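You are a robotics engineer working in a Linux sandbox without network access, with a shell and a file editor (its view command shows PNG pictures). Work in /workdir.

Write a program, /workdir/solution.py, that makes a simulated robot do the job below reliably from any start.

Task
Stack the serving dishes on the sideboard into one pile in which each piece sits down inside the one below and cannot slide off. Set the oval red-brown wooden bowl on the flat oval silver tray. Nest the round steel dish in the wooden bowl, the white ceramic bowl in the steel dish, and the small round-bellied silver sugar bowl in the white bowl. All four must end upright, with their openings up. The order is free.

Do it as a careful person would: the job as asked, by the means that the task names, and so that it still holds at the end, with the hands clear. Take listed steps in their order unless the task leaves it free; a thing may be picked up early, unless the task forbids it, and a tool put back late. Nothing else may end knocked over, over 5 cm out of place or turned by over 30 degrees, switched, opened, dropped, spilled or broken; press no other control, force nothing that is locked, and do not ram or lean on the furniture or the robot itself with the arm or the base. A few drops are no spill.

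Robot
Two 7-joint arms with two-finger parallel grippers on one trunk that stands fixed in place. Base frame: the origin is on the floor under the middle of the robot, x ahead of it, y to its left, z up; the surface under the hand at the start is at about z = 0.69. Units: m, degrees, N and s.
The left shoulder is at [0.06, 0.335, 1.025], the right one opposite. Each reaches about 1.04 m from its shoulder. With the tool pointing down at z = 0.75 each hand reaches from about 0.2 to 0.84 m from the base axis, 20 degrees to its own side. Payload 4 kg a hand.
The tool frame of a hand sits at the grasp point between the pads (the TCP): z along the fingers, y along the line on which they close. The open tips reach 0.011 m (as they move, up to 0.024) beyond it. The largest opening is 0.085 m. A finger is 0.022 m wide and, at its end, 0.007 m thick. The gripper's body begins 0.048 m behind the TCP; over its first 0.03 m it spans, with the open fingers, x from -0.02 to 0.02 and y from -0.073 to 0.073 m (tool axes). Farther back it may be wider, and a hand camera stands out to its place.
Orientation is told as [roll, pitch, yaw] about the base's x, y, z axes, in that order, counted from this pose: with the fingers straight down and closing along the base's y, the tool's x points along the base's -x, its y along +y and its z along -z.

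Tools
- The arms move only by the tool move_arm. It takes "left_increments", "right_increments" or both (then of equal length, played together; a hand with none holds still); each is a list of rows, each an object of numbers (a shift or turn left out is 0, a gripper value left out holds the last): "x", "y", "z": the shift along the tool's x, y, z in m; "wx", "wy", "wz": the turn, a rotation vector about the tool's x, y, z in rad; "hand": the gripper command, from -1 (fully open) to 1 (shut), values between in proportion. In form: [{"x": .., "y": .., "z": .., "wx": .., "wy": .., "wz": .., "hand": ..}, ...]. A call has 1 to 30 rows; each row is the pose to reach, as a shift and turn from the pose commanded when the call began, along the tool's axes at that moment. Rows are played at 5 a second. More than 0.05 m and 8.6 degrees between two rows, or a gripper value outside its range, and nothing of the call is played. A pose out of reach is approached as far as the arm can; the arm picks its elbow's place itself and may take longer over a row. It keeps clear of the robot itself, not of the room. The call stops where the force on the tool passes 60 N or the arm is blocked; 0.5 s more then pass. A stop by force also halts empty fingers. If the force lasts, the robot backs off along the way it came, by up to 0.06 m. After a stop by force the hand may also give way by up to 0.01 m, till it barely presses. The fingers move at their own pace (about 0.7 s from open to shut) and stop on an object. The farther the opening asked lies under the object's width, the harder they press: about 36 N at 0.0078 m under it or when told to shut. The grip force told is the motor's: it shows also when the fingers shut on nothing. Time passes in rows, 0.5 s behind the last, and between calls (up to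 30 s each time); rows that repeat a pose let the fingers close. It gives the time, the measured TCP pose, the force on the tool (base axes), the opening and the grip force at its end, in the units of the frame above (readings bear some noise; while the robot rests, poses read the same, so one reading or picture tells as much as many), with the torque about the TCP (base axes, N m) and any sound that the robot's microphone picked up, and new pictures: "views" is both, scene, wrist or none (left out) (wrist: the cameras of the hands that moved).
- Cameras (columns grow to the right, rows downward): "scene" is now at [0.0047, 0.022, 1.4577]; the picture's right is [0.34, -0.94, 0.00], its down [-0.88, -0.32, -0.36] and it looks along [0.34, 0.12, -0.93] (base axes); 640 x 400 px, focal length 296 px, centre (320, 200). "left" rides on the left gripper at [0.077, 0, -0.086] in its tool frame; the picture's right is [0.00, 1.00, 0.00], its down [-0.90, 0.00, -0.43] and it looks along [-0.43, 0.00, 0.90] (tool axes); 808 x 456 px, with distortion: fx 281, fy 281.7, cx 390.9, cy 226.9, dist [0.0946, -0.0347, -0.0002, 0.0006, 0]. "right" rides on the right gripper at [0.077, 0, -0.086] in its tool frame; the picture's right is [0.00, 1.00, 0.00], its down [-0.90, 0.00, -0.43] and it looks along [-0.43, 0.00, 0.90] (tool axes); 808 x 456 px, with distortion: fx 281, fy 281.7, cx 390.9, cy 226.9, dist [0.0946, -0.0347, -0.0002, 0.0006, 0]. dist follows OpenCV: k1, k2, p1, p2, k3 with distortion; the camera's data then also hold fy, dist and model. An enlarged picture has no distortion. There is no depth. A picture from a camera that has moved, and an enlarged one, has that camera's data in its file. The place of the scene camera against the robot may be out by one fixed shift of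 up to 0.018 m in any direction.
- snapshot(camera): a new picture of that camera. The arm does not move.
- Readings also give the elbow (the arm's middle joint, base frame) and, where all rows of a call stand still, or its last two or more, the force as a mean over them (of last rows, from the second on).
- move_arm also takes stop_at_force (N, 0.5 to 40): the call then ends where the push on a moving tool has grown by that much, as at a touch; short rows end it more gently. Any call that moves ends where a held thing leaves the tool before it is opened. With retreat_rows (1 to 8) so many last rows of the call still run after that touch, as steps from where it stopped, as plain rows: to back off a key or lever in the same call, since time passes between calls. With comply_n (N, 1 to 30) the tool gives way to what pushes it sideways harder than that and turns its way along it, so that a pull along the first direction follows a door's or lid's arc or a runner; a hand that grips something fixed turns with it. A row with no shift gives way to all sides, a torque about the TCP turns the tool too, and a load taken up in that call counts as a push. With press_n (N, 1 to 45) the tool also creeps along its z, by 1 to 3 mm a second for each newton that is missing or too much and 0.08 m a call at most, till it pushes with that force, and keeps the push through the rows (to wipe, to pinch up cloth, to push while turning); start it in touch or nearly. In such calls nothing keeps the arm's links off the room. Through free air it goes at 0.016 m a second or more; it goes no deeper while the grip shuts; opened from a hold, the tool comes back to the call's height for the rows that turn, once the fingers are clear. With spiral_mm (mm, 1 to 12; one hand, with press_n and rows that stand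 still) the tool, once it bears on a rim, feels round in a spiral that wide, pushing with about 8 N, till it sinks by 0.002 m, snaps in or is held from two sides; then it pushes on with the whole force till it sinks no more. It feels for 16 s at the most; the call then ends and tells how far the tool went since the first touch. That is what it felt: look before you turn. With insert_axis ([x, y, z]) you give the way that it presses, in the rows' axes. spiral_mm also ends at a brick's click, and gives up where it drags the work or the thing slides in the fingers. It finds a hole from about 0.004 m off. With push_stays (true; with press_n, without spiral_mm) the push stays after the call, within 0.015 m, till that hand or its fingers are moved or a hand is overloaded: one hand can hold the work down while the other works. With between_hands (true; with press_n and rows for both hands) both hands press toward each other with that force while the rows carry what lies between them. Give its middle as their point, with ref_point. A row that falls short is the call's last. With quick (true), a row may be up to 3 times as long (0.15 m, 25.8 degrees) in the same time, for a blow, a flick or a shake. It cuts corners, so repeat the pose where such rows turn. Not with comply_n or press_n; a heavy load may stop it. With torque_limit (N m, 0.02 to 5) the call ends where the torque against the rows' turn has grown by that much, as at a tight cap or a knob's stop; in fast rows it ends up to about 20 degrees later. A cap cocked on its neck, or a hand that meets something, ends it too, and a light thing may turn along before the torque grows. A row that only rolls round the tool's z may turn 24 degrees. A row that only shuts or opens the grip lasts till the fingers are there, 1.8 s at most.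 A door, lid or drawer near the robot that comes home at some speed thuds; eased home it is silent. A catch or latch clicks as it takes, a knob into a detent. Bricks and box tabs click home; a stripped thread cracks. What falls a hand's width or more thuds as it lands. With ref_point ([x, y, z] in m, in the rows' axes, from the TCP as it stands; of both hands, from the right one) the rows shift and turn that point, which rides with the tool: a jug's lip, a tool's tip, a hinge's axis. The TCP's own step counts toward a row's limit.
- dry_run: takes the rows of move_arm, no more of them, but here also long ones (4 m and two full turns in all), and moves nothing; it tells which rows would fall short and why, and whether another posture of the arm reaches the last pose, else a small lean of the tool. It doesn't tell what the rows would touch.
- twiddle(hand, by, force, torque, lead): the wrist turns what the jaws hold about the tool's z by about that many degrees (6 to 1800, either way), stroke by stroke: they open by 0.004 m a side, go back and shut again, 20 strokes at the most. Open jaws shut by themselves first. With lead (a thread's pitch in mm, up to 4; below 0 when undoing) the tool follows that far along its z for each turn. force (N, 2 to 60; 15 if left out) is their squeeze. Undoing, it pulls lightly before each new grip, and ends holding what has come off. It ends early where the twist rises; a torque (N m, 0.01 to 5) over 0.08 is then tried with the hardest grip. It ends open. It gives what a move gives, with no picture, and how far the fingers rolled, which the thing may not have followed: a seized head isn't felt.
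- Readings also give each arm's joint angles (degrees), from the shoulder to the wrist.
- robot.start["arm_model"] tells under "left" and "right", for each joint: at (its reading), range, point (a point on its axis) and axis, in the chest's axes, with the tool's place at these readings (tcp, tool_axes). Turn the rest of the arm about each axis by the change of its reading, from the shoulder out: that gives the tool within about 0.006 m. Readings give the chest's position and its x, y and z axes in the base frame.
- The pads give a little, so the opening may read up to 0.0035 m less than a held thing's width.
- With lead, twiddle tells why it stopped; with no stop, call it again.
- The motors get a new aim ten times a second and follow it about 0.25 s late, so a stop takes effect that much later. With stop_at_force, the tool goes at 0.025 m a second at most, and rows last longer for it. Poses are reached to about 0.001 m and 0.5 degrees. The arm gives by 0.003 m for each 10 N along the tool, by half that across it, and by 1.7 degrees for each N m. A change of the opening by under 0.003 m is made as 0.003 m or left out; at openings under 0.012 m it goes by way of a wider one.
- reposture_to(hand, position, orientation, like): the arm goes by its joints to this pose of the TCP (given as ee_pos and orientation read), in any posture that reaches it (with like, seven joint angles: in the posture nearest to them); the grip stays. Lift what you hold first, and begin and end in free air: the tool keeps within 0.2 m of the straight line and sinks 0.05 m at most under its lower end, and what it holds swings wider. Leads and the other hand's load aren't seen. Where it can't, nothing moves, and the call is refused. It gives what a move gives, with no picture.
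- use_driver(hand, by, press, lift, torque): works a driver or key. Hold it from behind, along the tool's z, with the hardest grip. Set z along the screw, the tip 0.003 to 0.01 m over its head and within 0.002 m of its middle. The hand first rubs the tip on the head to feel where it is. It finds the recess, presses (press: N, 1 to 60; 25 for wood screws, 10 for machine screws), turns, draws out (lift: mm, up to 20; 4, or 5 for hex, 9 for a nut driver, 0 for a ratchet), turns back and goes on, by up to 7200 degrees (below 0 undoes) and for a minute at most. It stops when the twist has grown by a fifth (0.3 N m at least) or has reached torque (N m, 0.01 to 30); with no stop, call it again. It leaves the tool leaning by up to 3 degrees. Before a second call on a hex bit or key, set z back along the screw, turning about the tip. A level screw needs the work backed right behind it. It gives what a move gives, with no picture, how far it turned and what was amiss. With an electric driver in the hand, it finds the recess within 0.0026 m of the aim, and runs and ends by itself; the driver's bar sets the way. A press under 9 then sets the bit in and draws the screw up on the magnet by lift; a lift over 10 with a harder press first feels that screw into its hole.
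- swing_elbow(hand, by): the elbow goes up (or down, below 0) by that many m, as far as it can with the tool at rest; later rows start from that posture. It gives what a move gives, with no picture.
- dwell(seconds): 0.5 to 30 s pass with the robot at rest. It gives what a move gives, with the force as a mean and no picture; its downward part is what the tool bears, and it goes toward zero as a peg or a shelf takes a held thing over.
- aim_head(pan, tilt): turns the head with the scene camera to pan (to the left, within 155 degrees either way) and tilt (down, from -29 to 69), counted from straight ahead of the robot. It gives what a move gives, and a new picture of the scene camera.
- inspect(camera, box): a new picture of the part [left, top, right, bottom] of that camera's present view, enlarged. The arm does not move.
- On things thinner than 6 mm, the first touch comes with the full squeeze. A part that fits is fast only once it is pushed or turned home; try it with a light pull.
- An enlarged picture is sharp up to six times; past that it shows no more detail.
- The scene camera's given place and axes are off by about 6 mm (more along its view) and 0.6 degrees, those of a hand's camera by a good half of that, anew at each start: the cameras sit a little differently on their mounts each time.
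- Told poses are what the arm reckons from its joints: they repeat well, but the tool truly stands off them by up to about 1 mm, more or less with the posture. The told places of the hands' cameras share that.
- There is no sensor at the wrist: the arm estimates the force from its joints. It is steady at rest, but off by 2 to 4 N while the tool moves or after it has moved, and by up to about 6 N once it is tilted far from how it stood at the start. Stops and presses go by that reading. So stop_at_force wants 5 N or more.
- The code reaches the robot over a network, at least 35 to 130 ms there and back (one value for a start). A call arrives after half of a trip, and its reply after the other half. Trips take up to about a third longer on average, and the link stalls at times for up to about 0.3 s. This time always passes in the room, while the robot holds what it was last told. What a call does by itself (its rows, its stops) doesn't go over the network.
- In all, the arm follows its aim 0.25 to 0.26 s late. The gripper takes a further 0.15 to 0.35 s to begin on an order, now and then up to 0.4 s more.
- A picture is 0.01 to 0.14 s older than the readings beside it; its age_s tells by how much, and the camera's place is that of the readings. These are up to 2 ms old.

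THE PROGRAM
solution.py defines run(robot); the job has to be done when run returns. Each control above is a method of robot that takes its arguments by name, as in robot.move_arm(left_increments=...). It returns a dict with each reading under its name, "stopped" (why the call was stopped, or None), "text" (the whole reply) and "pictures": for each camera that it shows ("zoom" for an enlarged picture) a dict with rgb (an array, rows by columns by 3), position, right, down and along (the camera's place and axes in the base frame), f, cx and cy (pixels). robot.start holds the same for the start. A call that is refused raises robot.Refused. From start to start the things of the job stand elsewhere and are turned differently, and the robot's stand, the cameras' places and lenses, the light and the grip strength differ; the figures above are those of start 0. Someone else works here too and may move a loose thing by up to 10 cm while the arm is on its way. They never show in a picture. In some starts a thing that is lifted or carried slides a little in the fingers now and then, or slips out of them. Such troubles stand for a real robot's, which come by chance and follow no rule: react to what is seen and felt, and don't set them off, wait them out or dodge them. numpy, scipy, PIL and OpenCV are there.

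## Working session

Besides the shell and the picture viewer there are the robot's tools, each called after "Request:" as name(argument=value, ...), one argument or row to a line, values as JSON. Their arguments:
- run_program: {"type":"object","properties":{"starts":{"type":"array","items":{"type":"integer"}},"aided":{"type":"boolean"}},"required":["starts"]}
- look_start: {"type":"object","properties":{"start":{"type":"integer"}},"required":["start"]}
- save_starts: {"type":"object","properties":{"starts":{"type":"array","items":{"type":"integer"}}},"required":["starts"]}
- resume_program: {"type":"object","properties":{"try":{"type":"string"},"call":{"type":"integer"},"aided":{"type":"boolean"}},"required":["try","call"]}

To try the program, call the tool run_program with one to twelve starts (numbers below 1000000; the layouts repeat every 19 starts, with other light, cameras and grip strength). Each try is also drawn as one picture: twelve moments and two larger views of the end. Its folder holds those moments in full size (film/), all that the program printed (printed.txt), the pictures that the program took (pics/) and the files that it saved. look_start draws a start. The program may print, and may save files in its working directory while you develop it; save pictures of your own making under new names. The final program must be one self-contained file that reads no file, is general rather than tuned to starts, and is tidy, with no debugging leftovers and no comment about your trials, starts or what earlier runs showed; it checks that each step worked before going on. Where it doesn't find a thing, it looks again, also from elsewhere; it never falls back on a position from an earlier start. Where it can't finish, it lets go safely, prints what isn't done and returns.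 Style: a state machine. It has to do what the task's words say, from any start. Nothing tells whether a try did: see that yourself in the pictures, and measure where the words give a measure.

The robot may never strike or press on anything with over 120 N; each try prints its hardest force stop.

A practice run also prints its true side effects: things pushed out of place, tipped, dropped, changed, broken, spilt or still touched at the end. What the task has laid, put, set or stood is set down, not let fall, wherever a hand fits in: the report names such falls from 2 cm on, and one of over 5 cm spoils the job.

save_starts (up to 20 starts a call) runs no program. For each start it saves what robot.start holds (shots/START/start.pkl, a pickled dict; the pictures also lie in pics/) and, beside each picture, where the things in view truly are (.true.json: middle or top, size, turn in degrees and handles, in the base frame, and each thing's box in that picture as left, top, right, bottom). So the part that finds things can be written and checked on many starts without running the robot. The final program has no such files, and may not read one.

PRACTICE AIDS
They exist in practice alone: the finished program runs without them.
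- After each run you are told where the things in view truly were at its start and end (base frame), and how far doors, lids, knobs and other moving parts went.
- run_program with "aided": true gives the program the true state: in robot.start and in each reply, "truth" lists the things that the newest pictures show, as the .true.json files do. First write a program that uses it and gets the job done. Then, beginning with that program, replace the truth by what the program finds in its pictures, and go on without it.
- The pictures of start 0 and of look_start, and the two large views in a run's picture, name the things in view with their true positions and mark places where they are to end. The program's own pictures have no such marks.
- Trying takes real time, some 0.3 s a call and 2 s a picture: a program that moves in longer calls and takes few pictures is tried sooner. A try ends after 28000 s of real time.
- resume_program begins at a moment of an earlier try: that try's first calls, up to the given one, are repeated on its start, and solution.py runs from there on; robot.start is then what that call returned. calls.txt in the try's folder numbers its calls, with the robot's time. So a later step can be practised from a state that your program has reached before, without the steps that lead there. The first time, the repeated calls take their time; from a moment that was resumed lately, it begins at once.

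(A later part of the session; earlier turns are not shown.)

```bash
cd /workdir; ls; ls src dev runs; cat dev/build.sh; cat src/p1_base.py src/p2_see.py
```

```text
data
dev
pics
runs
shots
solution.py
src
src_010
start0
dev:
a.png
b.png
brief.py
build.sh
calls.py
carries.py
col.py
col2.py
common.py
crop.py
e1.py
e2.py
e3.py
e4.py
e5.py
ev1.py
ev2.py
ev3.py
ev4.py
ev4b.py
fa.pkl
fb.pkl
feat.py
feat2.py
fit1.py
fit2.pkl
fit2.py
fit3.py
fit4.py
fit5.py
fit6.py
fit7.py
fit8.py
hook.py
lib0.py
m0.png
m12.png
m18.png
m6.png
mkdata.py
mont.py
ov.py
replay.py
sum.py
t10.py
t11.py
t12.py
t13.py
t14.py
t15.py
t2.py
t3.py
t4.py
t5.py
t6.py
t7.py
t8.py
t9.py
tp.py
truth19.pkl

runs:
002_start0
003_start0
004_start0
005_start19
005_start20
005_start21
005_start22
005_start26
005_start27
005_start28
005_start30
005_start31
005_start32
005_start36
005_start37
006_start19
006_start26
006_start30
006_start37
007_start19
008_start19
008_start37
009_start19
009_start26
009_start30
009_start37
010_start19
010_start26
010_start37
011_start20
011_start21
011_start26
011_start37
012_start22
012_start23
012_start24
012_start25
012_start27
012_start28

src:
p1_base.py
p2_see.py
p3_map.py
p4_arms.py
p5_job.py
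#!/bin/bash
cd /workdir; cat src/p[1-5]_*.py > solution.py; [ "$1" = final ] || cat dev/hook.py >> solution.py; python3 -c "import ast;ast.parse(open('/workdir/solution.py').read())"; wc -l solution.py
"""Stack the serving dishes: tray, wooden bowl, steel dish, white bowl, sugar bowl.

The hand cameras find each dish by fitting its rim to the pictures. A state machine then
builds the pile from the bottom up, one dish at a time, and checks every step.
"""
from dataclasses import dataclass
from enum import Enum, auto
from itertools import combinations, product

import cv2
import numpy as np
from scipy.spatial.transform import Rotation

TABLE = 0.69
UP = np.array([0.0, 0.0, 1.0])
TOOL_DOWN = np.diag([-1.0, 1.0, -1.0])
SIDE = {"left": 1.0, "right": -1.0}
FULL_OPENING, ENTRY_OPENING, EXIT_OPENING = 0.085, 0.036, 0.022
TIP = 0.024  # shut fingertips beyond the TCP
WRIST = 0.31  # middle of the wrist behind the TCP


# ---------------------------------------------------------------- dishes and poses

@dataclass(frozen=True)
class Dish:
    name: str
    colour: str
    a: float  # outer half axes of the rim
    b: float
    height: float
    profile: tuple  # how far the outside stands out from the rim, at even steps down to the foot, in mm
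    line: tuple  # a second line that shows inside: how far in from the rim and how far under it
    seat: float = 0.0  # height of the rim over the rim of the dish below, when nested
    lean: float = 0.0  # outward lean of fingers that pinch the wall, in degrees
    depth: float = 0.0  # how far the fingertips go below the rim
    handles: tuple = ()  # where handles end on the x axis
    squareness: float = 2.0  # exponent of the rim's outline

    @property
    def oval(self):
        return self.a != self.b

    @property
    def span(self):
        return max([self.a, *self.handles])

    def rim(self, grow=0.0, count=48):
        points = ring(1, 1, 0, count)
        points /= np.linalg.norm(points, self.squareness, axis=1, keepdims=True)
        return points * (self.a + grow, self.b + grow, 0)

    def rings(self, count):
        """The outside of the dish as rings from the rim down."""
        depths = np.linspace(0, self.height, len(self.profile))
        return np.array([self.rim(grow / 1000, count) - depth * UP for grow, depth in zip(self.profile, depths)])


TRAY = Dish("silver tray", "metal", 0.138, 0.0683, 0.011, (0, -6), (0.001, 0.001), squareness=2.7)
WOOD = Dish("wooden bowl", "red", 0.117, 0.0775, 0.058, (0, -1, -5, -10, -14, -21, -33), (0.004, 0.002),
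            seat=0.050, lean=20, depth=0.027, handles=(0.143, -0.143))
STEEL = Dish("steel dish", "metal", 0.0755, 0.0755, 0.042, (0, -3, -5, -7, -9, -11, -14), (0.0125, 0.029),
             seat=0.008, lean=19, depth=0.024)
WHITE = Dish("white bowl", "white", 0.0783, 0.0783, 0.059, (0, -0.5, -3, -6, -9, -15, -33), (0.003, 0.001),
             seat=0.031, lean=14, depth=0.026)
SUGAR = Dish("sugar bowl", "dark", 0.0365, 0.0365, 0.077, (0, 2, 7, 8, 3, -3, -11), (0.003, 0.009),
             seat=0.024, lean=-13, depth=0.023, handles=(0.067,))
PILE = (TRAY, WOOD, STEEL, WHITE, SUGAR)
NEXT = dict(zip(PILE, PILE[1:]))


@dataclass(frozen=True)
class Pose:
    """A place and three axes. For a dish: the middle of its rim, with z out of the opening."""
    p: np.ndarray
    R: np.ndarray

    def __matmul__(self, other):
        return Pose(self.p + self.R @ other.p, self.R @ other.R)

    def inverse(self):
        return Pose(-self.R.T @ self.p, self.R.T)

    def shifted(self, by):
        return Pose(self.p + by, self.R)

    def place(self, points):
        return points @ self.R.T + self.p

    @property
    def yaw(self):
        return np.degrees(np.arctan2(self.R[1, 0], self.R[0, 0]))

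    @property
    def tilt(self):
        return np.degrees(np.arccos(np.clip(self.R[2, 2], -1, 1)))


def other(hand):
    return "left" if hand == "right" else "right"


def turn(axes, degrees):
    return Rotation.from_euler(axes, degrees, degrees=True).as_matrix()


def wrapped(degrees, period=360):
    return (degrees + period / 2) % period - period / 2


def between(first, last, share):
    change = Rotation.from_matrix(last.R @ first.R.T).as_rotvec()
    return Pose(first.p + share * (last.p - first.p), Rotation.from_rotvec(share * change).as_matrix() @ first.R)


def apart(first, last):
    """Distance (m) and angle (degrees) between two poses."""
    return np.linalg.norm(last.p - first.p), np.degrees(Rotation.from_matrix(last.R @ first.R.T).magnitude())


def aside(first, last):
    """Distance between two poses as seen from above."""
    return np.linalg.norm((last.p - first.p)[:2])


def level(p, yaw=0.0):
    return Pose(np.asarray(p, float), turn("z", yaw))


def ring(a, b, z=0.0, count=48):
    t = np.linspace(0, 2 * np.pi, count, endpoint=False)
    return np.c_[a * np.cos(t), b * np.sin(t), np.full(count, z)]


def outward(outline):
    """Unit normals of a level, closed outline."""
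    normals = np.cross(np.roll(outline, -1, 0) - np.roll(outline, 1, 0), UP)
    return normals / np.linalg.norm(normals, axis=1, keepdims=True)


def body(dish, count=24):
    """Points on the outside of a dish, in its own frame."""
    return dish.rings(count)[::min(3, len(dish.profile) - 1)].reshape(-1, 3)


def handles(dish):
    """Points on a dish's flat tabs or on its loop of a handle."""
    ys, zs = ((-0.018, 0, 0.018), (-0.004,)) if dish.oval else ((0,), (-0.015, -0.035))
    return np.array([[x, y, z] for end in dish.handles for x in np.linspace(end, 0.85 * end, 3)
                     for y in ys for z in zs]).reshape(-1, 3)


# ---------------------------------------------------------------- seeing

SURE, LIKELY, FAINT = 1.12, 0.8, 0.52  # qualities of a sighting

# Straight edges on one half of the open hand that its camera sees, end to end, in the tool frame
HAND_EDGES = np.reshape([
    11.5, 43.7, 4.8, 11.5, 43.7, -27.6,      -10.7, 42.7, 5.1, -10.7, 42.6, -26.7,
    11.4, 48.9, 4.8, 11.4, 49.0, -27.2,      6.8, 42.5, 9.6, -5.3, 42.6, 9.8,
    11.5, 43.8, -27.7, 11.4, 48.4, -27.8,    7.4, 44.3, -27.8, 7.4, 48.0, -27.5,
    13.9, 33.4, -45.2, 13.9, 26.0, -53.9,    12.4, 1.2, -52.4, 12.4, 7.7, -50.7,
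    12.4, 8.2, -50.7, 12.4, 15.0, -50.7,     12.3, 14.8, -50.8, 12.4, 14.8, -53.0], (-1, 2, 3)) / 1000


def ramp(value, zero, one):
    return np.clip((value - zero) / (one - zero), 0, 1)


class View:
    """One picture of a hand camera, with its colour classes and edges."""

    def __init__(self, picture, hidden_by):
        self.origin = np.array(picture["position"], float)
        self.axes = np.array([picture["right"], picture["down"], picture["along"]], float)
        self.focal = np.array([picture["f"], picture.get("fy", picture["f"])], np.float32)
        self.centre = np.array([picture["cx"], picture["cy"]], np.float32)
        self.dist = [float(k) for k in picture.get("dist", [0] * 5)]
        self.log = np.log(cv2.GaussianBlur(picture["rgb"].astype(np.float32), (0, 0), 0.7) + 12)
        r, g, b = cv2.split(cv2.GaussianBlur(self.log, (0, 0), 1.0))
        red, yellow = r - g, g - b
        self.colours = {
            "table": ramp(yellow, 0.55, 0.8) * ramp(red, 0.62, 0.52),
            "red": ramp(red, 0.38, 0.52) * ramp(red - yellow, -0.35, -0.1),
            "metal": ramp(yellow, 0.8, 0.6) * ramp(red, 0.42, 0.3) * ramp(g, 2.9, 3.4),
            "white": ramp(red + yellow, 0.5, 0.3) * ramp(g, 4.3, 4.8),
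        }
        table_light = np.average(g, weights=self.colours["table"] * np.exp(2 * g) + 1)
        self.colours["dark"] = ramp(g - float(table_light), -0.3, -0.65)
        self.colours["shaded"] = 1 - self.colours["table"]
        self.edges = [self.edge_field(blur) for blur in (0.6, 2.0)]
        self.clear = np.ones(g.shape, np.float32)
        for points in hidden_by:
            self.clear *= 1 - self.outline(points, 6)

    def edge_field(self, blur):
        """Edge direction as a double angle; its length is near 1 on the crest of an edge."""
        smooth = cv2.GaussianBlur(self.log, (0, 0), blur)
        gx, gy = (cv2.Scharr(smooth, -1, *order, scale=1 / 32) for order in ((1, 0), (0, 1)))
        xx, yy, xy = ((first * second).sum(2) for first, second in ((gx, gx), (gy, gy), (gx, gy)))
        strength = np.sqrt(xx + yy) + 1e-6
        crest = cv2.dilate(strength, np.ones((5, 5), np.uint8)) + 0.03 / (1 + blur)
        return np.dstack([xx - yy, 2 * xy]) / (strength * crest)[..., None]

    def local(self, points):
        return (points - self.origin) @ self.axes.T

    def lens(self, local):
        """Pixels of points in the camera's axes; those that it can't see land far outside."""
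        local = local.astype(np.float32)
        depth = np.maximum(local[..., 2], 1e-3)
        x, y = local[..., 0] / depth, local[..., 1] / depth
        k1, k2, p1, p2, k3 = self.dist
        r2 = np.minimum(x * x + y * y, 3.0)
        gain = 1 + r2 * (k1 + r2 * (k2 + r2 * k3))
        bent = np.stack([x * gain + 2 * p1 * x * y + p2 * (r2 + 2 * x * x),
                         y * gain + p1 * (r2 + 2 * y * y) + 2 * p2 * x * y], -1)
        return np.clip(bent * self.focal + self.centre, -4000, 4000)

    def project(self, points):
        return self.lens(self.local(points))

    def remount(self, mount):
        """Correct the camera's place by a shift and a turn along its own axes."""
        self.origin = self.origin + mount[:3] @ self.axes
        self.axes = Rotation.from_rotvec(mount[3:]).as_matrix().T @ self.axes

    def features(self):
        """Rays in the camera's axes, and descriptors, of distinct spots in the picture."""
        grey = np.clip((self.log.mean(2) - 2.5) * 80, 0, 255).astype(np.uint8)
        spots, descriptors = cv2.SIFT_create(2000, contrastThreshold=0.02).detectAndCompute(
            cv2.createCLAHE(2.0, (6, 4)).apply(grey), self.clear.astype(np.uint8))
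        if len(spots) < 2:
            return None
        bent = (np.array([spot.pt for spot in spots]) - 0.25 - self.centre) / self.focal
        flat = cv2.undistortPoints(bent[:, None], np.eye(3), np.array(self.dist))[:, 0]
        rays = np.c_[flat, np.ones(len(flat))]
        return rays / np.linalg.norm(rays, axis=1, keepdims=True), descriptors

    def outline(self, points, margin):
        """Mask of what a convex body covers in the picture."""
        mask = np.zeros(self.log.shape[:2], np.uint8)
        ahead = points[(points - self.origin) @ self.axes[2] > 0.01]
        if len(ahead) > 2:
            cv2.fillConvexPoly(mask, cv2.convexHull(self.project(ahead).round().astype(np.int32)), 1)
        return cv2.dilate(mask, np.ones((2 * margin + 1,) * 2, np.uint8))


def sample(image, pixels):
    return cv2.remap(image, pixels, None, cv2.INTER_LINEAR, borderValue=0)


def along_edge(field, pixels, ahead):
    """Near 1 where an edge of the picture runs from each pixel toward the one ahead of it."""
    dx, dy = np.moveaxis(ahead - pixels, -1, 0)
    value = sample(field, pixels)
    return (value[..., 0] * (dy * dy - dx * dx) - value[..., 1] * 2 * dx * dy) / (dx * dx + dy * dy + 1e-9)


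def climb(merit, rounds, count):
    """The best six numbers near zero, by cross-entropy search; merit(tries, coarse) rates many at once."""
    rng = np.random.default_rng(0)
    mean, root = np.zeros(6), np.eye(6)
    for done in range(rounds):
        tries = mean + rng.standard_normal((count, 6)) @ root.T
        best = tries[np.argsort(-merit(tries, done < rounds // 3))[:count // 12]]
        root = np.linalg.cholesky((best - mean).T @ (best - mean) / len(best) + 1e-5 * np.eye(6))
        mean = best.mean(0)
    return mean


def mount_from_scene(views):
    """A camera's error on its mount and the doubt that is left: rays to the same spot from two views must meet."""
    doubt = np.array([0.0025] * 3 + [0.005] * 3)
    found = [(view, *features) for view in views if (features := view.features())]
    pairs = []
    for (first, rays1, described1), (second, rays2, described2) in combinations(found, 2):
        matches = [(m.queryIdx, m.trainIdx) for m, runner_up in cv2.BFMatcher().knnMatch(described1, described2, k=2)
                   if m.distance < 0.8 * runner_up.distance]
        if matches:
            i, j = np.transpose(matches)
            pairs.append((first, second, rays1[i], rays2[j]))

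    def misses(mount):
        R = Rotation.from_rotvec(mount[3:]).as_matrix()
        parts = [[]]
        for first, second, rays1, rays2 in pairs:
            base = second.origin - first.origin + mount[:3] @ (second.axes - first.axes)
            rays1, rays2 = rays1 @ R.T @ first.axes, rays2 @ R.T @ second.axes
            normal1, normal2 = np.cross(base, rays1), np.cross(base, rays2)
            parts.append((normal1 * rays2).sum(1) / np.sqrt((normal1 ** 2 + normal2 ** 2).sum(1)) * first.focal[0])
        return np.concatenate(parts)

    miss = misses(np.zeros(6))
    slope = np.stack([misses(step) - miss for step in np.diag(doubt)], 1)
    x = np.zeros(6)
    for tolerance in np.geomspace(3, 0.6, 25):
        weight = np.exp(-0.5 * ((miss + slope @ x) / tolerance) ** 2) / (3 * tolerance ** 2)
        covariance = np.linalg.inv(slope.T @ (slope * weight[:, None]) + np.eye(6))
        x = -covariance @ slope.T @ (weight * miss)
    return x * doubt, doubt[:, None] * np.linalg.cholesky(covariance)


def mount_error(views, tool):
    """Sharpen that with the edges of the open hand, which stand still in the views; tool belongs to the last."""
    mount, doubt = mount_from_scene(views)
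    ends = np.concatenate([HAND_EDGES, HAND_EDGES * (1, -1, 1)])
    points = views[-1].local(tool.place(np.linspace(ends[:, 0], ends[:, 1], 8)))
    fields = np.mean([view.edges for view in views], 0)

    def merit(tries, coarse):
        mounts = mount + 3 * tries @ doubt.T
        seen = (points - mounts[:, None, None, :3]) @ Rotation.from_rotvec(mounts[:, 3:]).as_matrix()[:, None]
        pixels = views[-1].lens(seen)
        on_edge = along_edge(fields[int(coarse)], *(part.reshape(len(tries), -1, 2) for part in (pixels[:, :-1], pixels[:, 1:])))
        return on_edge.mean(1) - 0.01 * (tries ** 2).sum(1)

    return mount + 3 * doubt @ climb(merit, 15, 1500)


def box(xs, ys, zs):
    return np.array([[x, y, z] for x in xs for y in ys for z in zs])


def finger_parts(opening):
    """Convex parts of the hand that its own camera sees, in the tool frame."""
    half = opening / 2
    parts = [box((-0.02, 0.02), (-0.03, 0.03), (-0.1, -0.062))]
    for s in (1, -1):
        parts.append(box((-0.012, 0.012), (s * half, s * (half + 0.01)), (-0.03, TIP - 0.15 * opening)))
        parts.append(np.vstack([box((-0.016, 0.016), (s * half, s * (half + 0.027)), (-0.03,)),
                                box((-0.018, 0.018), (s * 0.4 * half, s * 0.065), (-0.07,))]))
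    return parts


class Fit:
    """Rates poses of one dish against some views, leaving out what other things hide."""

    def __init__(self, dish, views, hidden_by=(), colour=None):
        self.dish, self.views, self.clear = dish, views, []
        self.colour = colour or dish.colour
        for view in views:
            clear = view.clear.copy()
            for points in hidden_by:
                clear *= 1 - view.outline(points, 2)
            self.clear.append(clear)
        self.rings = dish.rings(40).astype(np.float32)
        self.normals = outward(self.rings[0])
        self.mouth = dish.rim(-0.01, 40)
        self.line = dish.rim(-dish.line[0], 40) - dish.line[1] * UP

    def silhouette(self, eyes):
        """For each eye, given in the dish's frame, the outermost point that it sees on each meridian."""
        out = (self.rings * self.normals).sum(2) - (eyes @ self.normals.T)[:, None]
        down = np.maximum(eyes[:, 2, None] - self.rings[:, 0, 2], 0.001)
        return self.rings[(out / down[..., None]).argmax(1), np.arange(len(self.normals))]

    def rate(self, p, R, coarse):
        """Per pose, the evidence for it and the number of whole outlines that the views show."""
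        evidence, seen = np.zeros(len(p)), np.zeros(len(p))
        for view, clear in zip(self.views, self.clear):
            origins, axes = view.local(p)[:, None], (view.axes @ R).transpose(0, 2, 1)

            def pixels(points):
                return view.lens(points @ axes + origins)

            def on_edge(px, ahead):
                return (along_edge(view.edges[coarse], px, ahead) * sample(clear, px)).mean(1)

            def on_ring(points):
                px = pixels(points)
                return on_edge(px, px + np.roll(px, 1, 1) - np.roll(px, -1, 1))

            def coloured(points):
                px = pixels(points)
                return ((sample(view.colours[self.colour], px) - 0.5) * sample(clear, px)).mean(1)

            outline = self.silhouette(((view.origin - p)[:, None] @ R)[:, 0])
            outline_px = pixels(outline)
            seen += sample(clear, outline_px).mean(1)
            evidence += 0.7 * on_edge(outline_px, pixels(outline + 0.002 * np.cross(UP, self.normals)))
            evidence += 0.35 * (on_ring(self.rings[0]) + on_ring(self.line))
            evidence += 0.7 * coloured(self.mouth[::2]) + 0.3 * coloured(0.5 * self.rings[0, ::5])
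            evidence -= 0.5 * coloured((outline + 0.007 * self.normals)[:, 1::2])
        return evidence, seen

    def refine(self, start, spread, frame=None, rounds=12, count=400):
        """Best pose near start; spread is the doubt about its shift (m) and turn (degrees) in a frame."""
        frame = frame or level(start.p)

        def poses(tries):
            steps = tries * spread
            R = Rotation.from_rotvec(steps[:, 3:] @ frame.R.T, degrees=True).as_matrix()
            return frame.place(steps[:, :3]) + R @ (start.p - frame.p), R @ start.R

        def merit(tries, coarse):
            evidence, seen = self.rate(*poses(tries), coarse)
            return evidence / max(np.median(seen), 1) - 0.01 * (tries ** 2).sum(1)

        p, R = poses(climb(merit, rounds, count)[None])
        evidence, seen = self.rate(p, R, False)
        pose = Pose(p[0], R[0])
        if not self.dish.oval:
            pose = Pose(pose.p, pose.R @ turn("z", -(start.inverse() @ pose).yaw))
        return Sighting(pose, evidence[0] / max(seen[0], 0.3), seen[0])

    def face_handle(self, pose):
        """The pose turned so that its x axis lies along the handle, which stands out from what is beside it."""
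        turned = [pose @ level(np.zeros(3), yaw) for yaw in range(0, 360, 3)]
        spoke = np.array([[0.051, 0, -0.011], [0.057, 0, -0.012], [0.063, 0, -0.017], [0.065, 0, -0.025]])
        contrast, seen = 0, 0.5
        for view, clear in zip(self.views, self.clear):
            lines = [view.project(np.array([each.place(spoke + (0, side, 0)) for each in turned]))
                     for side in (0, -0.008, 0.008)]
            middle, left, right = (sample(view.log, px) for px in lines)
            visible = np.min([sample(clear, px) for px in lines], 0)
            ridge = np.sqrt(np.maximum(((middle - left) * (middle - right)).sum(2), 0))
            contrast += (np.minimum(ridge, 0.6) * visible).mean(1)
            seen += visible.mean(1)
        return turned[np.argmax(contrast / seen)]

    def search(self, height, low, high, keep=3):
        """The likeliest level poses with the rim at this height, between two corners (x, y)."""
        dish = self.dish
        step = dish.b / 8
        xy = np.mgrid[low[0]:high[0]:step, low[1]:high[1]:step].reshape(2, -1).T
        p = np.c_[xy, np.full(len(xy), height)]
        within, around = ring(0.75 * dish.b, 0.75 * dish.b, 0, 8), ring(dish.a + 0.02, dish.a + 0.02, 0, 8)
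        tint, seen = np.zeros(len(p)), np.ones(len(p))
        for view, clear in zip(self.views, self.clear):
            colour = (view.colours[self.colour] - 0.5) * clear
            for part in np.array_split(np.arange(len(p)), 1 + len(p) // 20000):
                inner, outer = view.project(p[part, None] + within), view.project(p[part, None] + around)
                tint[part] += (sample(colour, inner) - 0.7 * sample(colour, outer)).mean(1)
                seen[part] += sample(clear, inner).mean(1)
        p = p[np.argsort(-tint / seen)[:1500]]
        yaws = np.arange(0, 180, 10) if dish.oval else [0]
        ratings = [self.rate(p, turn("z", yaw)[None], True) for yaw in yaws]
        merit = np.array([evidence / (seen + 0.5) for evidence, seen in ratings])
        found = []
        for _ in range(keep):
            i, j = np.unravel_index(merit.argmax(), merit.shape)
            found.append(level(p[j], yaws[i]))
            merit[:, np.linalg.norm(p - p[j], axis=1) < 0.6 * dish.b] = -9
        return found


@dataclass(frozen=True)
class Sighting:
    pose: Pose
    quality: float
    seen: float

    @property
    def support(self):
        """Above zero where the views speak for the pose, below where they speak against it."""
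        return (self.quality - LIKELY) * self.seen
```

```bash
cd /workdir; cat src/p3_map.py src/p4_arms.py
```

```text
# ---------------------------------------------------------------- what is in the way

CELL = 0.005
CORNER = np.array([0.0, -1.0])
GRID = np.mgrid[0:0.9:CELL, -1.0:1.0:CELL].transpose(1, 2, 0)
LEVELS = np.arange(0, 0.33, 0.01)


def cells(points):
    index = np.rint((points[..., :2] - CORNER) / CELL).astype(int)
    return np.clip(index[..., 0], 0, GRID.shape[0] - 1), np.clip(index[..., 1], 0, GRID.shape[1] - 1)


def distance_to(mask):
    return cv2.distanceTransform((~mask).astype(np.uint8), cv2.DIST_L2, 5).clip(0, 1000) * CELL


def footprint(dish, pose):
    mask = np.zeros(GRID.shape[:2], np.uint8)
    cv2.fillConvexPoly(mask, cv2.convexHull(np.stack(cells(pose.place(body(dish)))[::-1], 1).astype(np.int32)), 1)
    for point in np.transpose(cells(pose.place(handles(dish)))):
        cv2.circle(mask, (int(point[1]), int(point[0])), 1, 1, -1)
    return mask > 0


def top_of(dish, pose):
    return pose.place(dish.rim())[:, 2].max() - TABLE


def carve(heights, views, poses):
    """Lower the bounds on the clutter's height: where a camera sees bare wood, the air before it is free."""
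    for view in views:
        wooden = view.colours["table"] * view.clear > 0.5
        if not wooden.any():
            continue
        bright = view.log[..., 1] > np.median(view.log[wooden, 1]) - 0.45
        bare = cv2.erode((wooden & bright).astype(np.float32), np.ones((5, 5), np.uint8))
        for height in LEVELS:
            free = sample(bare, view.project(np.dstack([GRID, np.full(heights.shape, TABLE + height)]))) > 0.5
            heights[free] = np.minimum(heights[free], height)
    for dish, pose in poses.items():
        distance = distance_to(footprint(dish, pose))
        heights[(distance == 0) | (distance < 0.04) & (heights < top_of(dish, pose) + 0.025)] = 0
    heights[(heights < 0.055) | (GRID[..., 0] < min(pose.p[0] for pose in poses.values()))] = 0


class Room:
    """The clutter and the dishes that stay put, as obstacles."""

    MARGIN = 0.022

    def __init__(self, clutter, poses):
        self.heights = walls = cv2.morphologyEx(clutter, cv2.MORPH_CLOSE, np.ones((27, 27), np.uint8))
        self.carry_floor = np.full(clutter.shape, TABLE + 0.022)
        for dish, pose in poses.items():
            mask, top = footprint(dish, pose), top_of(dish, pose)
            self.heights = np.maximum(self.heights, mask * top)
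            walls = np.maximum(walls, (mask & (distance_to(~mask) <= 2 * CELL)) * top)
            ramp_up = TABLE + top + 0.018 - np.maximum(distance_to(mask) - 0.03, 0)
            self.carry_floor = np.maximum(self.carry_floor, ramp_up)
        self.gaps = np.array([distance_to(walls > height) - distance_to(walls <= height) for height in LEVELS])

    def crowding(self, points):
        """How badly each set of points cuts into the margin round the obstacles."""
        layer = np.clip((points[..., 2] - TABLE - 0.004) // LEVELS[1], 0, len(LEVELS) - 1).astype(int)
        return (np.maximum(1 - self.gaps[(layer, *cells(points))] / self.MARGIN, 0) ** 2).sum(-1)

    def shortfall(self, points):
        """How far each set of points has to rise to pass well over everything near it."""
        roof = cv2.dilate(self.heights.astype(np.float32), np.ones((11, 11), np.uint8))
        return np.maximum(TABLE + roof[cells(points)] + 0.025 - points[..., 2], 0).max(-1)

    def free_spot(self, dish, near, front, span):
        """A roomy place for a dish close to a point, behind x = front and within span along y, or None."""
        room = np.minimum(distance_to(self.heights > 0) - dish.span, 0.05)
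        cost = np.linalg.norm(GRID - near[:2], axis=2) - 8 * room
        cost[(room < 0) | (GRID[..., 0] < front) | (GRID[..., 1] < span[0]) | (GRID[..., 1] > span[1])] = np.inf
        best = np.unravel_index(cost.argmin(), cost.shape)
        return np.r_[GRID[best], TABLE + dish.height] if np.isfinite(cost[best]) else None


# ---------------------------------------------------------------- planning

def hand_points(opening):
    """Points on the outside of a hand with its camera and wrist, in the tool frame."""
    half = opening / 2
    return np.vstack([box((-0.011, 0.011), (-half - 0.007, 0, half + 0.007), (TIP,)),
                      box((-0.015, 0.015), (-half - 0.025, half + 0.025), (-0.025,)),
                      box((-0.02, 0.02), (-0.073, 0.073), (-0.052,)),
                      box((0.065, 0.1), (-0.018, 0.018), (-0.078,)),
                      box((0.045, 0.075), (-0.052, 0, 0.052), (-0.14,)),
                      ring(0.042, 0.042, -0.085, 8), ring(0.045, 0.045, -0.18, 8), ring(0.055, 0.055, -0.3, 8)])


def grasps(dish):
    """Tool poses in the dish's frame that pinch its wall, each with a cost for how the weight twists it."""
    wall = dish.rim(-0.002, 24)
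    for point, normal in zip(wall, outward(wall)):
        if all(point[0] * np.sign(end) < 0.55 * dish.a for end in dish.handles):
            for flip in (0, 180):
                R = turn("zxz", (flip, -dish.lean, np.degrees(np.arctan2(-normal[0], normal[1])))) @ TOOL_DOWN
                yield Pose(point + R[:, 2] * (dish.depth - TIP), R), 50 * abs(np.cross(point, normal)[2])


def backed(tool, by):
    return tool.shifted(-by * tool.R[:, 2])


def shoulder(hand):
    return np.array([0.06, SIDE[hand] * 0.335, 1.025])


def wrist_twist(hand, tool):
    """The tool's yaw as the middle of the wrist's range and the twist away from that, in degrees."""
    out = tool.p - shoulder(hand)
    middle = 0.85 * np.degrees(np.arctan2(out[1], out[0])) + SIDE[hand] * 127
    return middle, wrapped(Pose(tool.p, tool.R @ TOOL_DOWN).yaw - middle)


def swing(hand, first, last):
    """The turn about the vertical from one tool pose to another, the way round that the wrist allows."""
    return sum(wrist_twist(hand, last)) - sum(wrist_twist(hand, first))


def stretch(hand, wrists):
    """Cost of places of the wrist that are far from its shoulder or close to either shoulder."""
    own, far = (np.linalg.norm(wrists - shoulder(each), axis=-1) for each in (hand, other(hand)))
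    return 6 * np.maximum(np.max([(own - 0.65) / 0.085, (0.34 - own) / 0.1, (0.24 - far) / 0.11], 0), 0) ** 3


def strain(hand, tool):
    """Cost of a pose that lies near the limits of the arm."""
    return stretch(hand, backed(tool, WRIST).p) + (max(abs(wrist_twist(hand, tool)[1]) - 110, 0) / 30) ** 2


def flight(hand, start, goal, room, opening):
    """Waypoints for an empty hand: up as far as needed, across, and straight down."""
    angle = swing(hand, start, goal)
    unswung = Pose(goal.p, turn("z", -angle) @ goal.R)
    shares = np.linspace(0, 1, 16)
    poses = [Pose(pose.p, turn("z", share * angle) @ pose.R) for share in shares
             for pose in [between(start, unswung, share)]]
    points = hand_points(opening)
    needed = np.array([pose.p[2] for pose in poses]) + room.shortfall(np.array([pose.place(points) for pose in poses]))
    heights = (needed - 0.04 * np.maximum(abs(np.subtract.outer(range(16), range(16))) - 1, 0)).max(1)
    heights = np.minimum(heights, max(needed.max(), start.p[2], goal.p[2]))
    return [pose.shifted((height - pose.p[2]) * UP) for pose, height in zip(poses, heights)] + [goal]


def haul(hand, dish, start, target, held, room, front):
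    """Cost and tool waypoints of a low, level carry round the clutter, ending above the target."""
    grip = held.inverse()
    angle = swing(hand, start @ grip, target @ grip)
    yaw = target.yaw - angle
    legs = [(0, 1, 6), (1, 2, 22), (2, 3, 5)]
    shares = np.concatenate([np.linspace(first, last, count, endpoint=False) for first, last, count in legs] + [[3]])
    frames = [level(np.zeros(3), yaw + angle * np.clip(share - 1, 0, 1)) for share in shares]
    shape = np.vstack([dish.rim(0, 20), handles(dish), body(dish, 12)[12:], grip.place(hand_points(0.01))])
    shapes = np.array([frame.place(shape) for frame in frames])

    def detours(radii):
        return [np.zeros(3)] + [point for radius in radii for point in ring(radius, radius, 0, 8)]

    corners = np.array([[start.p, start.p + out, target.p + back, target.p]
                        for out, back in product(detours((0.04, 0.09, 0.15, 0.22)), detours((0.05,)))])
    blend = np.maximum(1 - abs(shares[:, None] - np.arange(4)), 0)
    paths = blend @ corners
    foot = room.carry_floor[cells(paths[:, :, None] + shapes[:, :20 + len(handles(dish))])].max(2)
    paths[..., 2] = foot + dish.height
    steps = np.linalg.norm(np.diff(paths, axis=1), axis=2) + 0.1 * np.radians(abs(angle)) * np.diff(np.clip(shares, 1, 2))
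    over_edge = np.maximum(front - paths[..., 0], 0) / 0.03
    burden = 1 + 12 * room.crowding(paths[:, :, None] + shapes) + 10 * (foot - TABLE) + over_edge ** 2
    wrists = paths + [frame.place(backed(grip, WRIST).p) for frame in frames]
    costs = (steps * (burden[:, 1:] + burden[:, :-1]) / 2).sum(1) + stretch(hand, wrists[:, 1:-1]).max(1)
    best = costs.argmin()
    return costs[best], [frame.shifted(p) @ grip for frame, p in zip(frames, paths[best])]


# ---------------------------------------------------------------- moving

def paced(start, waypoints, step):
    """Rows along the waypoints that start and end softly and lie at most step apart."""
    poses = [start, *waypoints]
    efforts = [max(distance / step, angle / min(8.0, 250 * step), 1e-6) for distance, angle in map(apart, poses, waypoints)]
    marks = np.r_[0, np.cumsum(efforts)]
    count = int(np.ceil(marks[-1] * np.pi / 2))
    places = np.interp(marks[-1] * (1 - np.cos(np.pi * np.arange(1, count + 1) / count)) / 2, marks, range(len(poses)))
    return [between(poses[i], poses[i + 1], place - i) for place in places for i in [min(int(place), len(poses) - 2)]]


class Arms:
    """Moves the hands through poses in the base frame and keeps the newest readings."""

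    def __init__(self, robot):
        self.robot = robot
        self.readings = dict(robot.start)

    def call(self, control, **arguments):
        reply = getattr(self.robot, control)(**arguments)
        self.readings.update(reply)
        return reply

    def tool(self, hand):
        return Pose(np.array(self.readings[hand + "_ee_pos"], float),
                    turn("xyz", self.readings[hand + "_orientation"]) @ TOOL_DOWN)

    def opening(self, hand):
        return self.readings[hand + "_grip_width"]

    def holding(self, hand):
        return 0.001 < self.opening(hand) < 0.016 and self.readings[hand + "_grip_force"] > 8

    def rows(self, hand, poses):
        back, before, rows = self.tool(hand).inverse(), np.zeros(3), []
        for pose in poses:
            step = back @ pose
            spin = Rotation.from_matrix(step.R).as_rotvec()
            long_way = spin * (1 - 2 * np.pi / max(np.linalg.norm(spin), 1e-9))
            before = min(spin, long_way, key=lambda option: np.linalg.norm(option - before))
            rows.append(dict(zip(("x", "y", "z", "wx", "wy", "wz"), map(float, [*step.p, *before]))))
        return {hand + "_increments": rows}

    def move(self, hand, waypoints, step=0.045, guard=None):
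        """Go through the waypoints. True if the last one was reached without a stop."""
        poses = paced(self.tool(hand), waypoints, step)
        options = {"stop_at_force": guard} if guard else {}
        for first in range(0, len(poses), 30):
            part = poses[first:first + 30]
            reply = self.call("move_arm", **self.rows(hand, part), **options)
            distance, angle = apart(self.tool(hand), part[-1])
            if reply["stopped"] or distance > 0.006 or angle > 3:
                return False
        return True

    def can_reach(self, hand, waypoints):
        chosen = [waypoints[i] for i in np.unique(np.linspace(0, len(waypoints) - 1, 30).round().astype(int))]
        return "short" not in self.robot.dry_run(**self.rows(hand, chosen))["text"]

    def grip(self, hand, opening):
        order = float(np.clip(1 - 2 * opening / FULL_OPENING, -1, 1))
        self.call("move_arm", **{hand + "_increments": [{"hand": order}] * 3})
```

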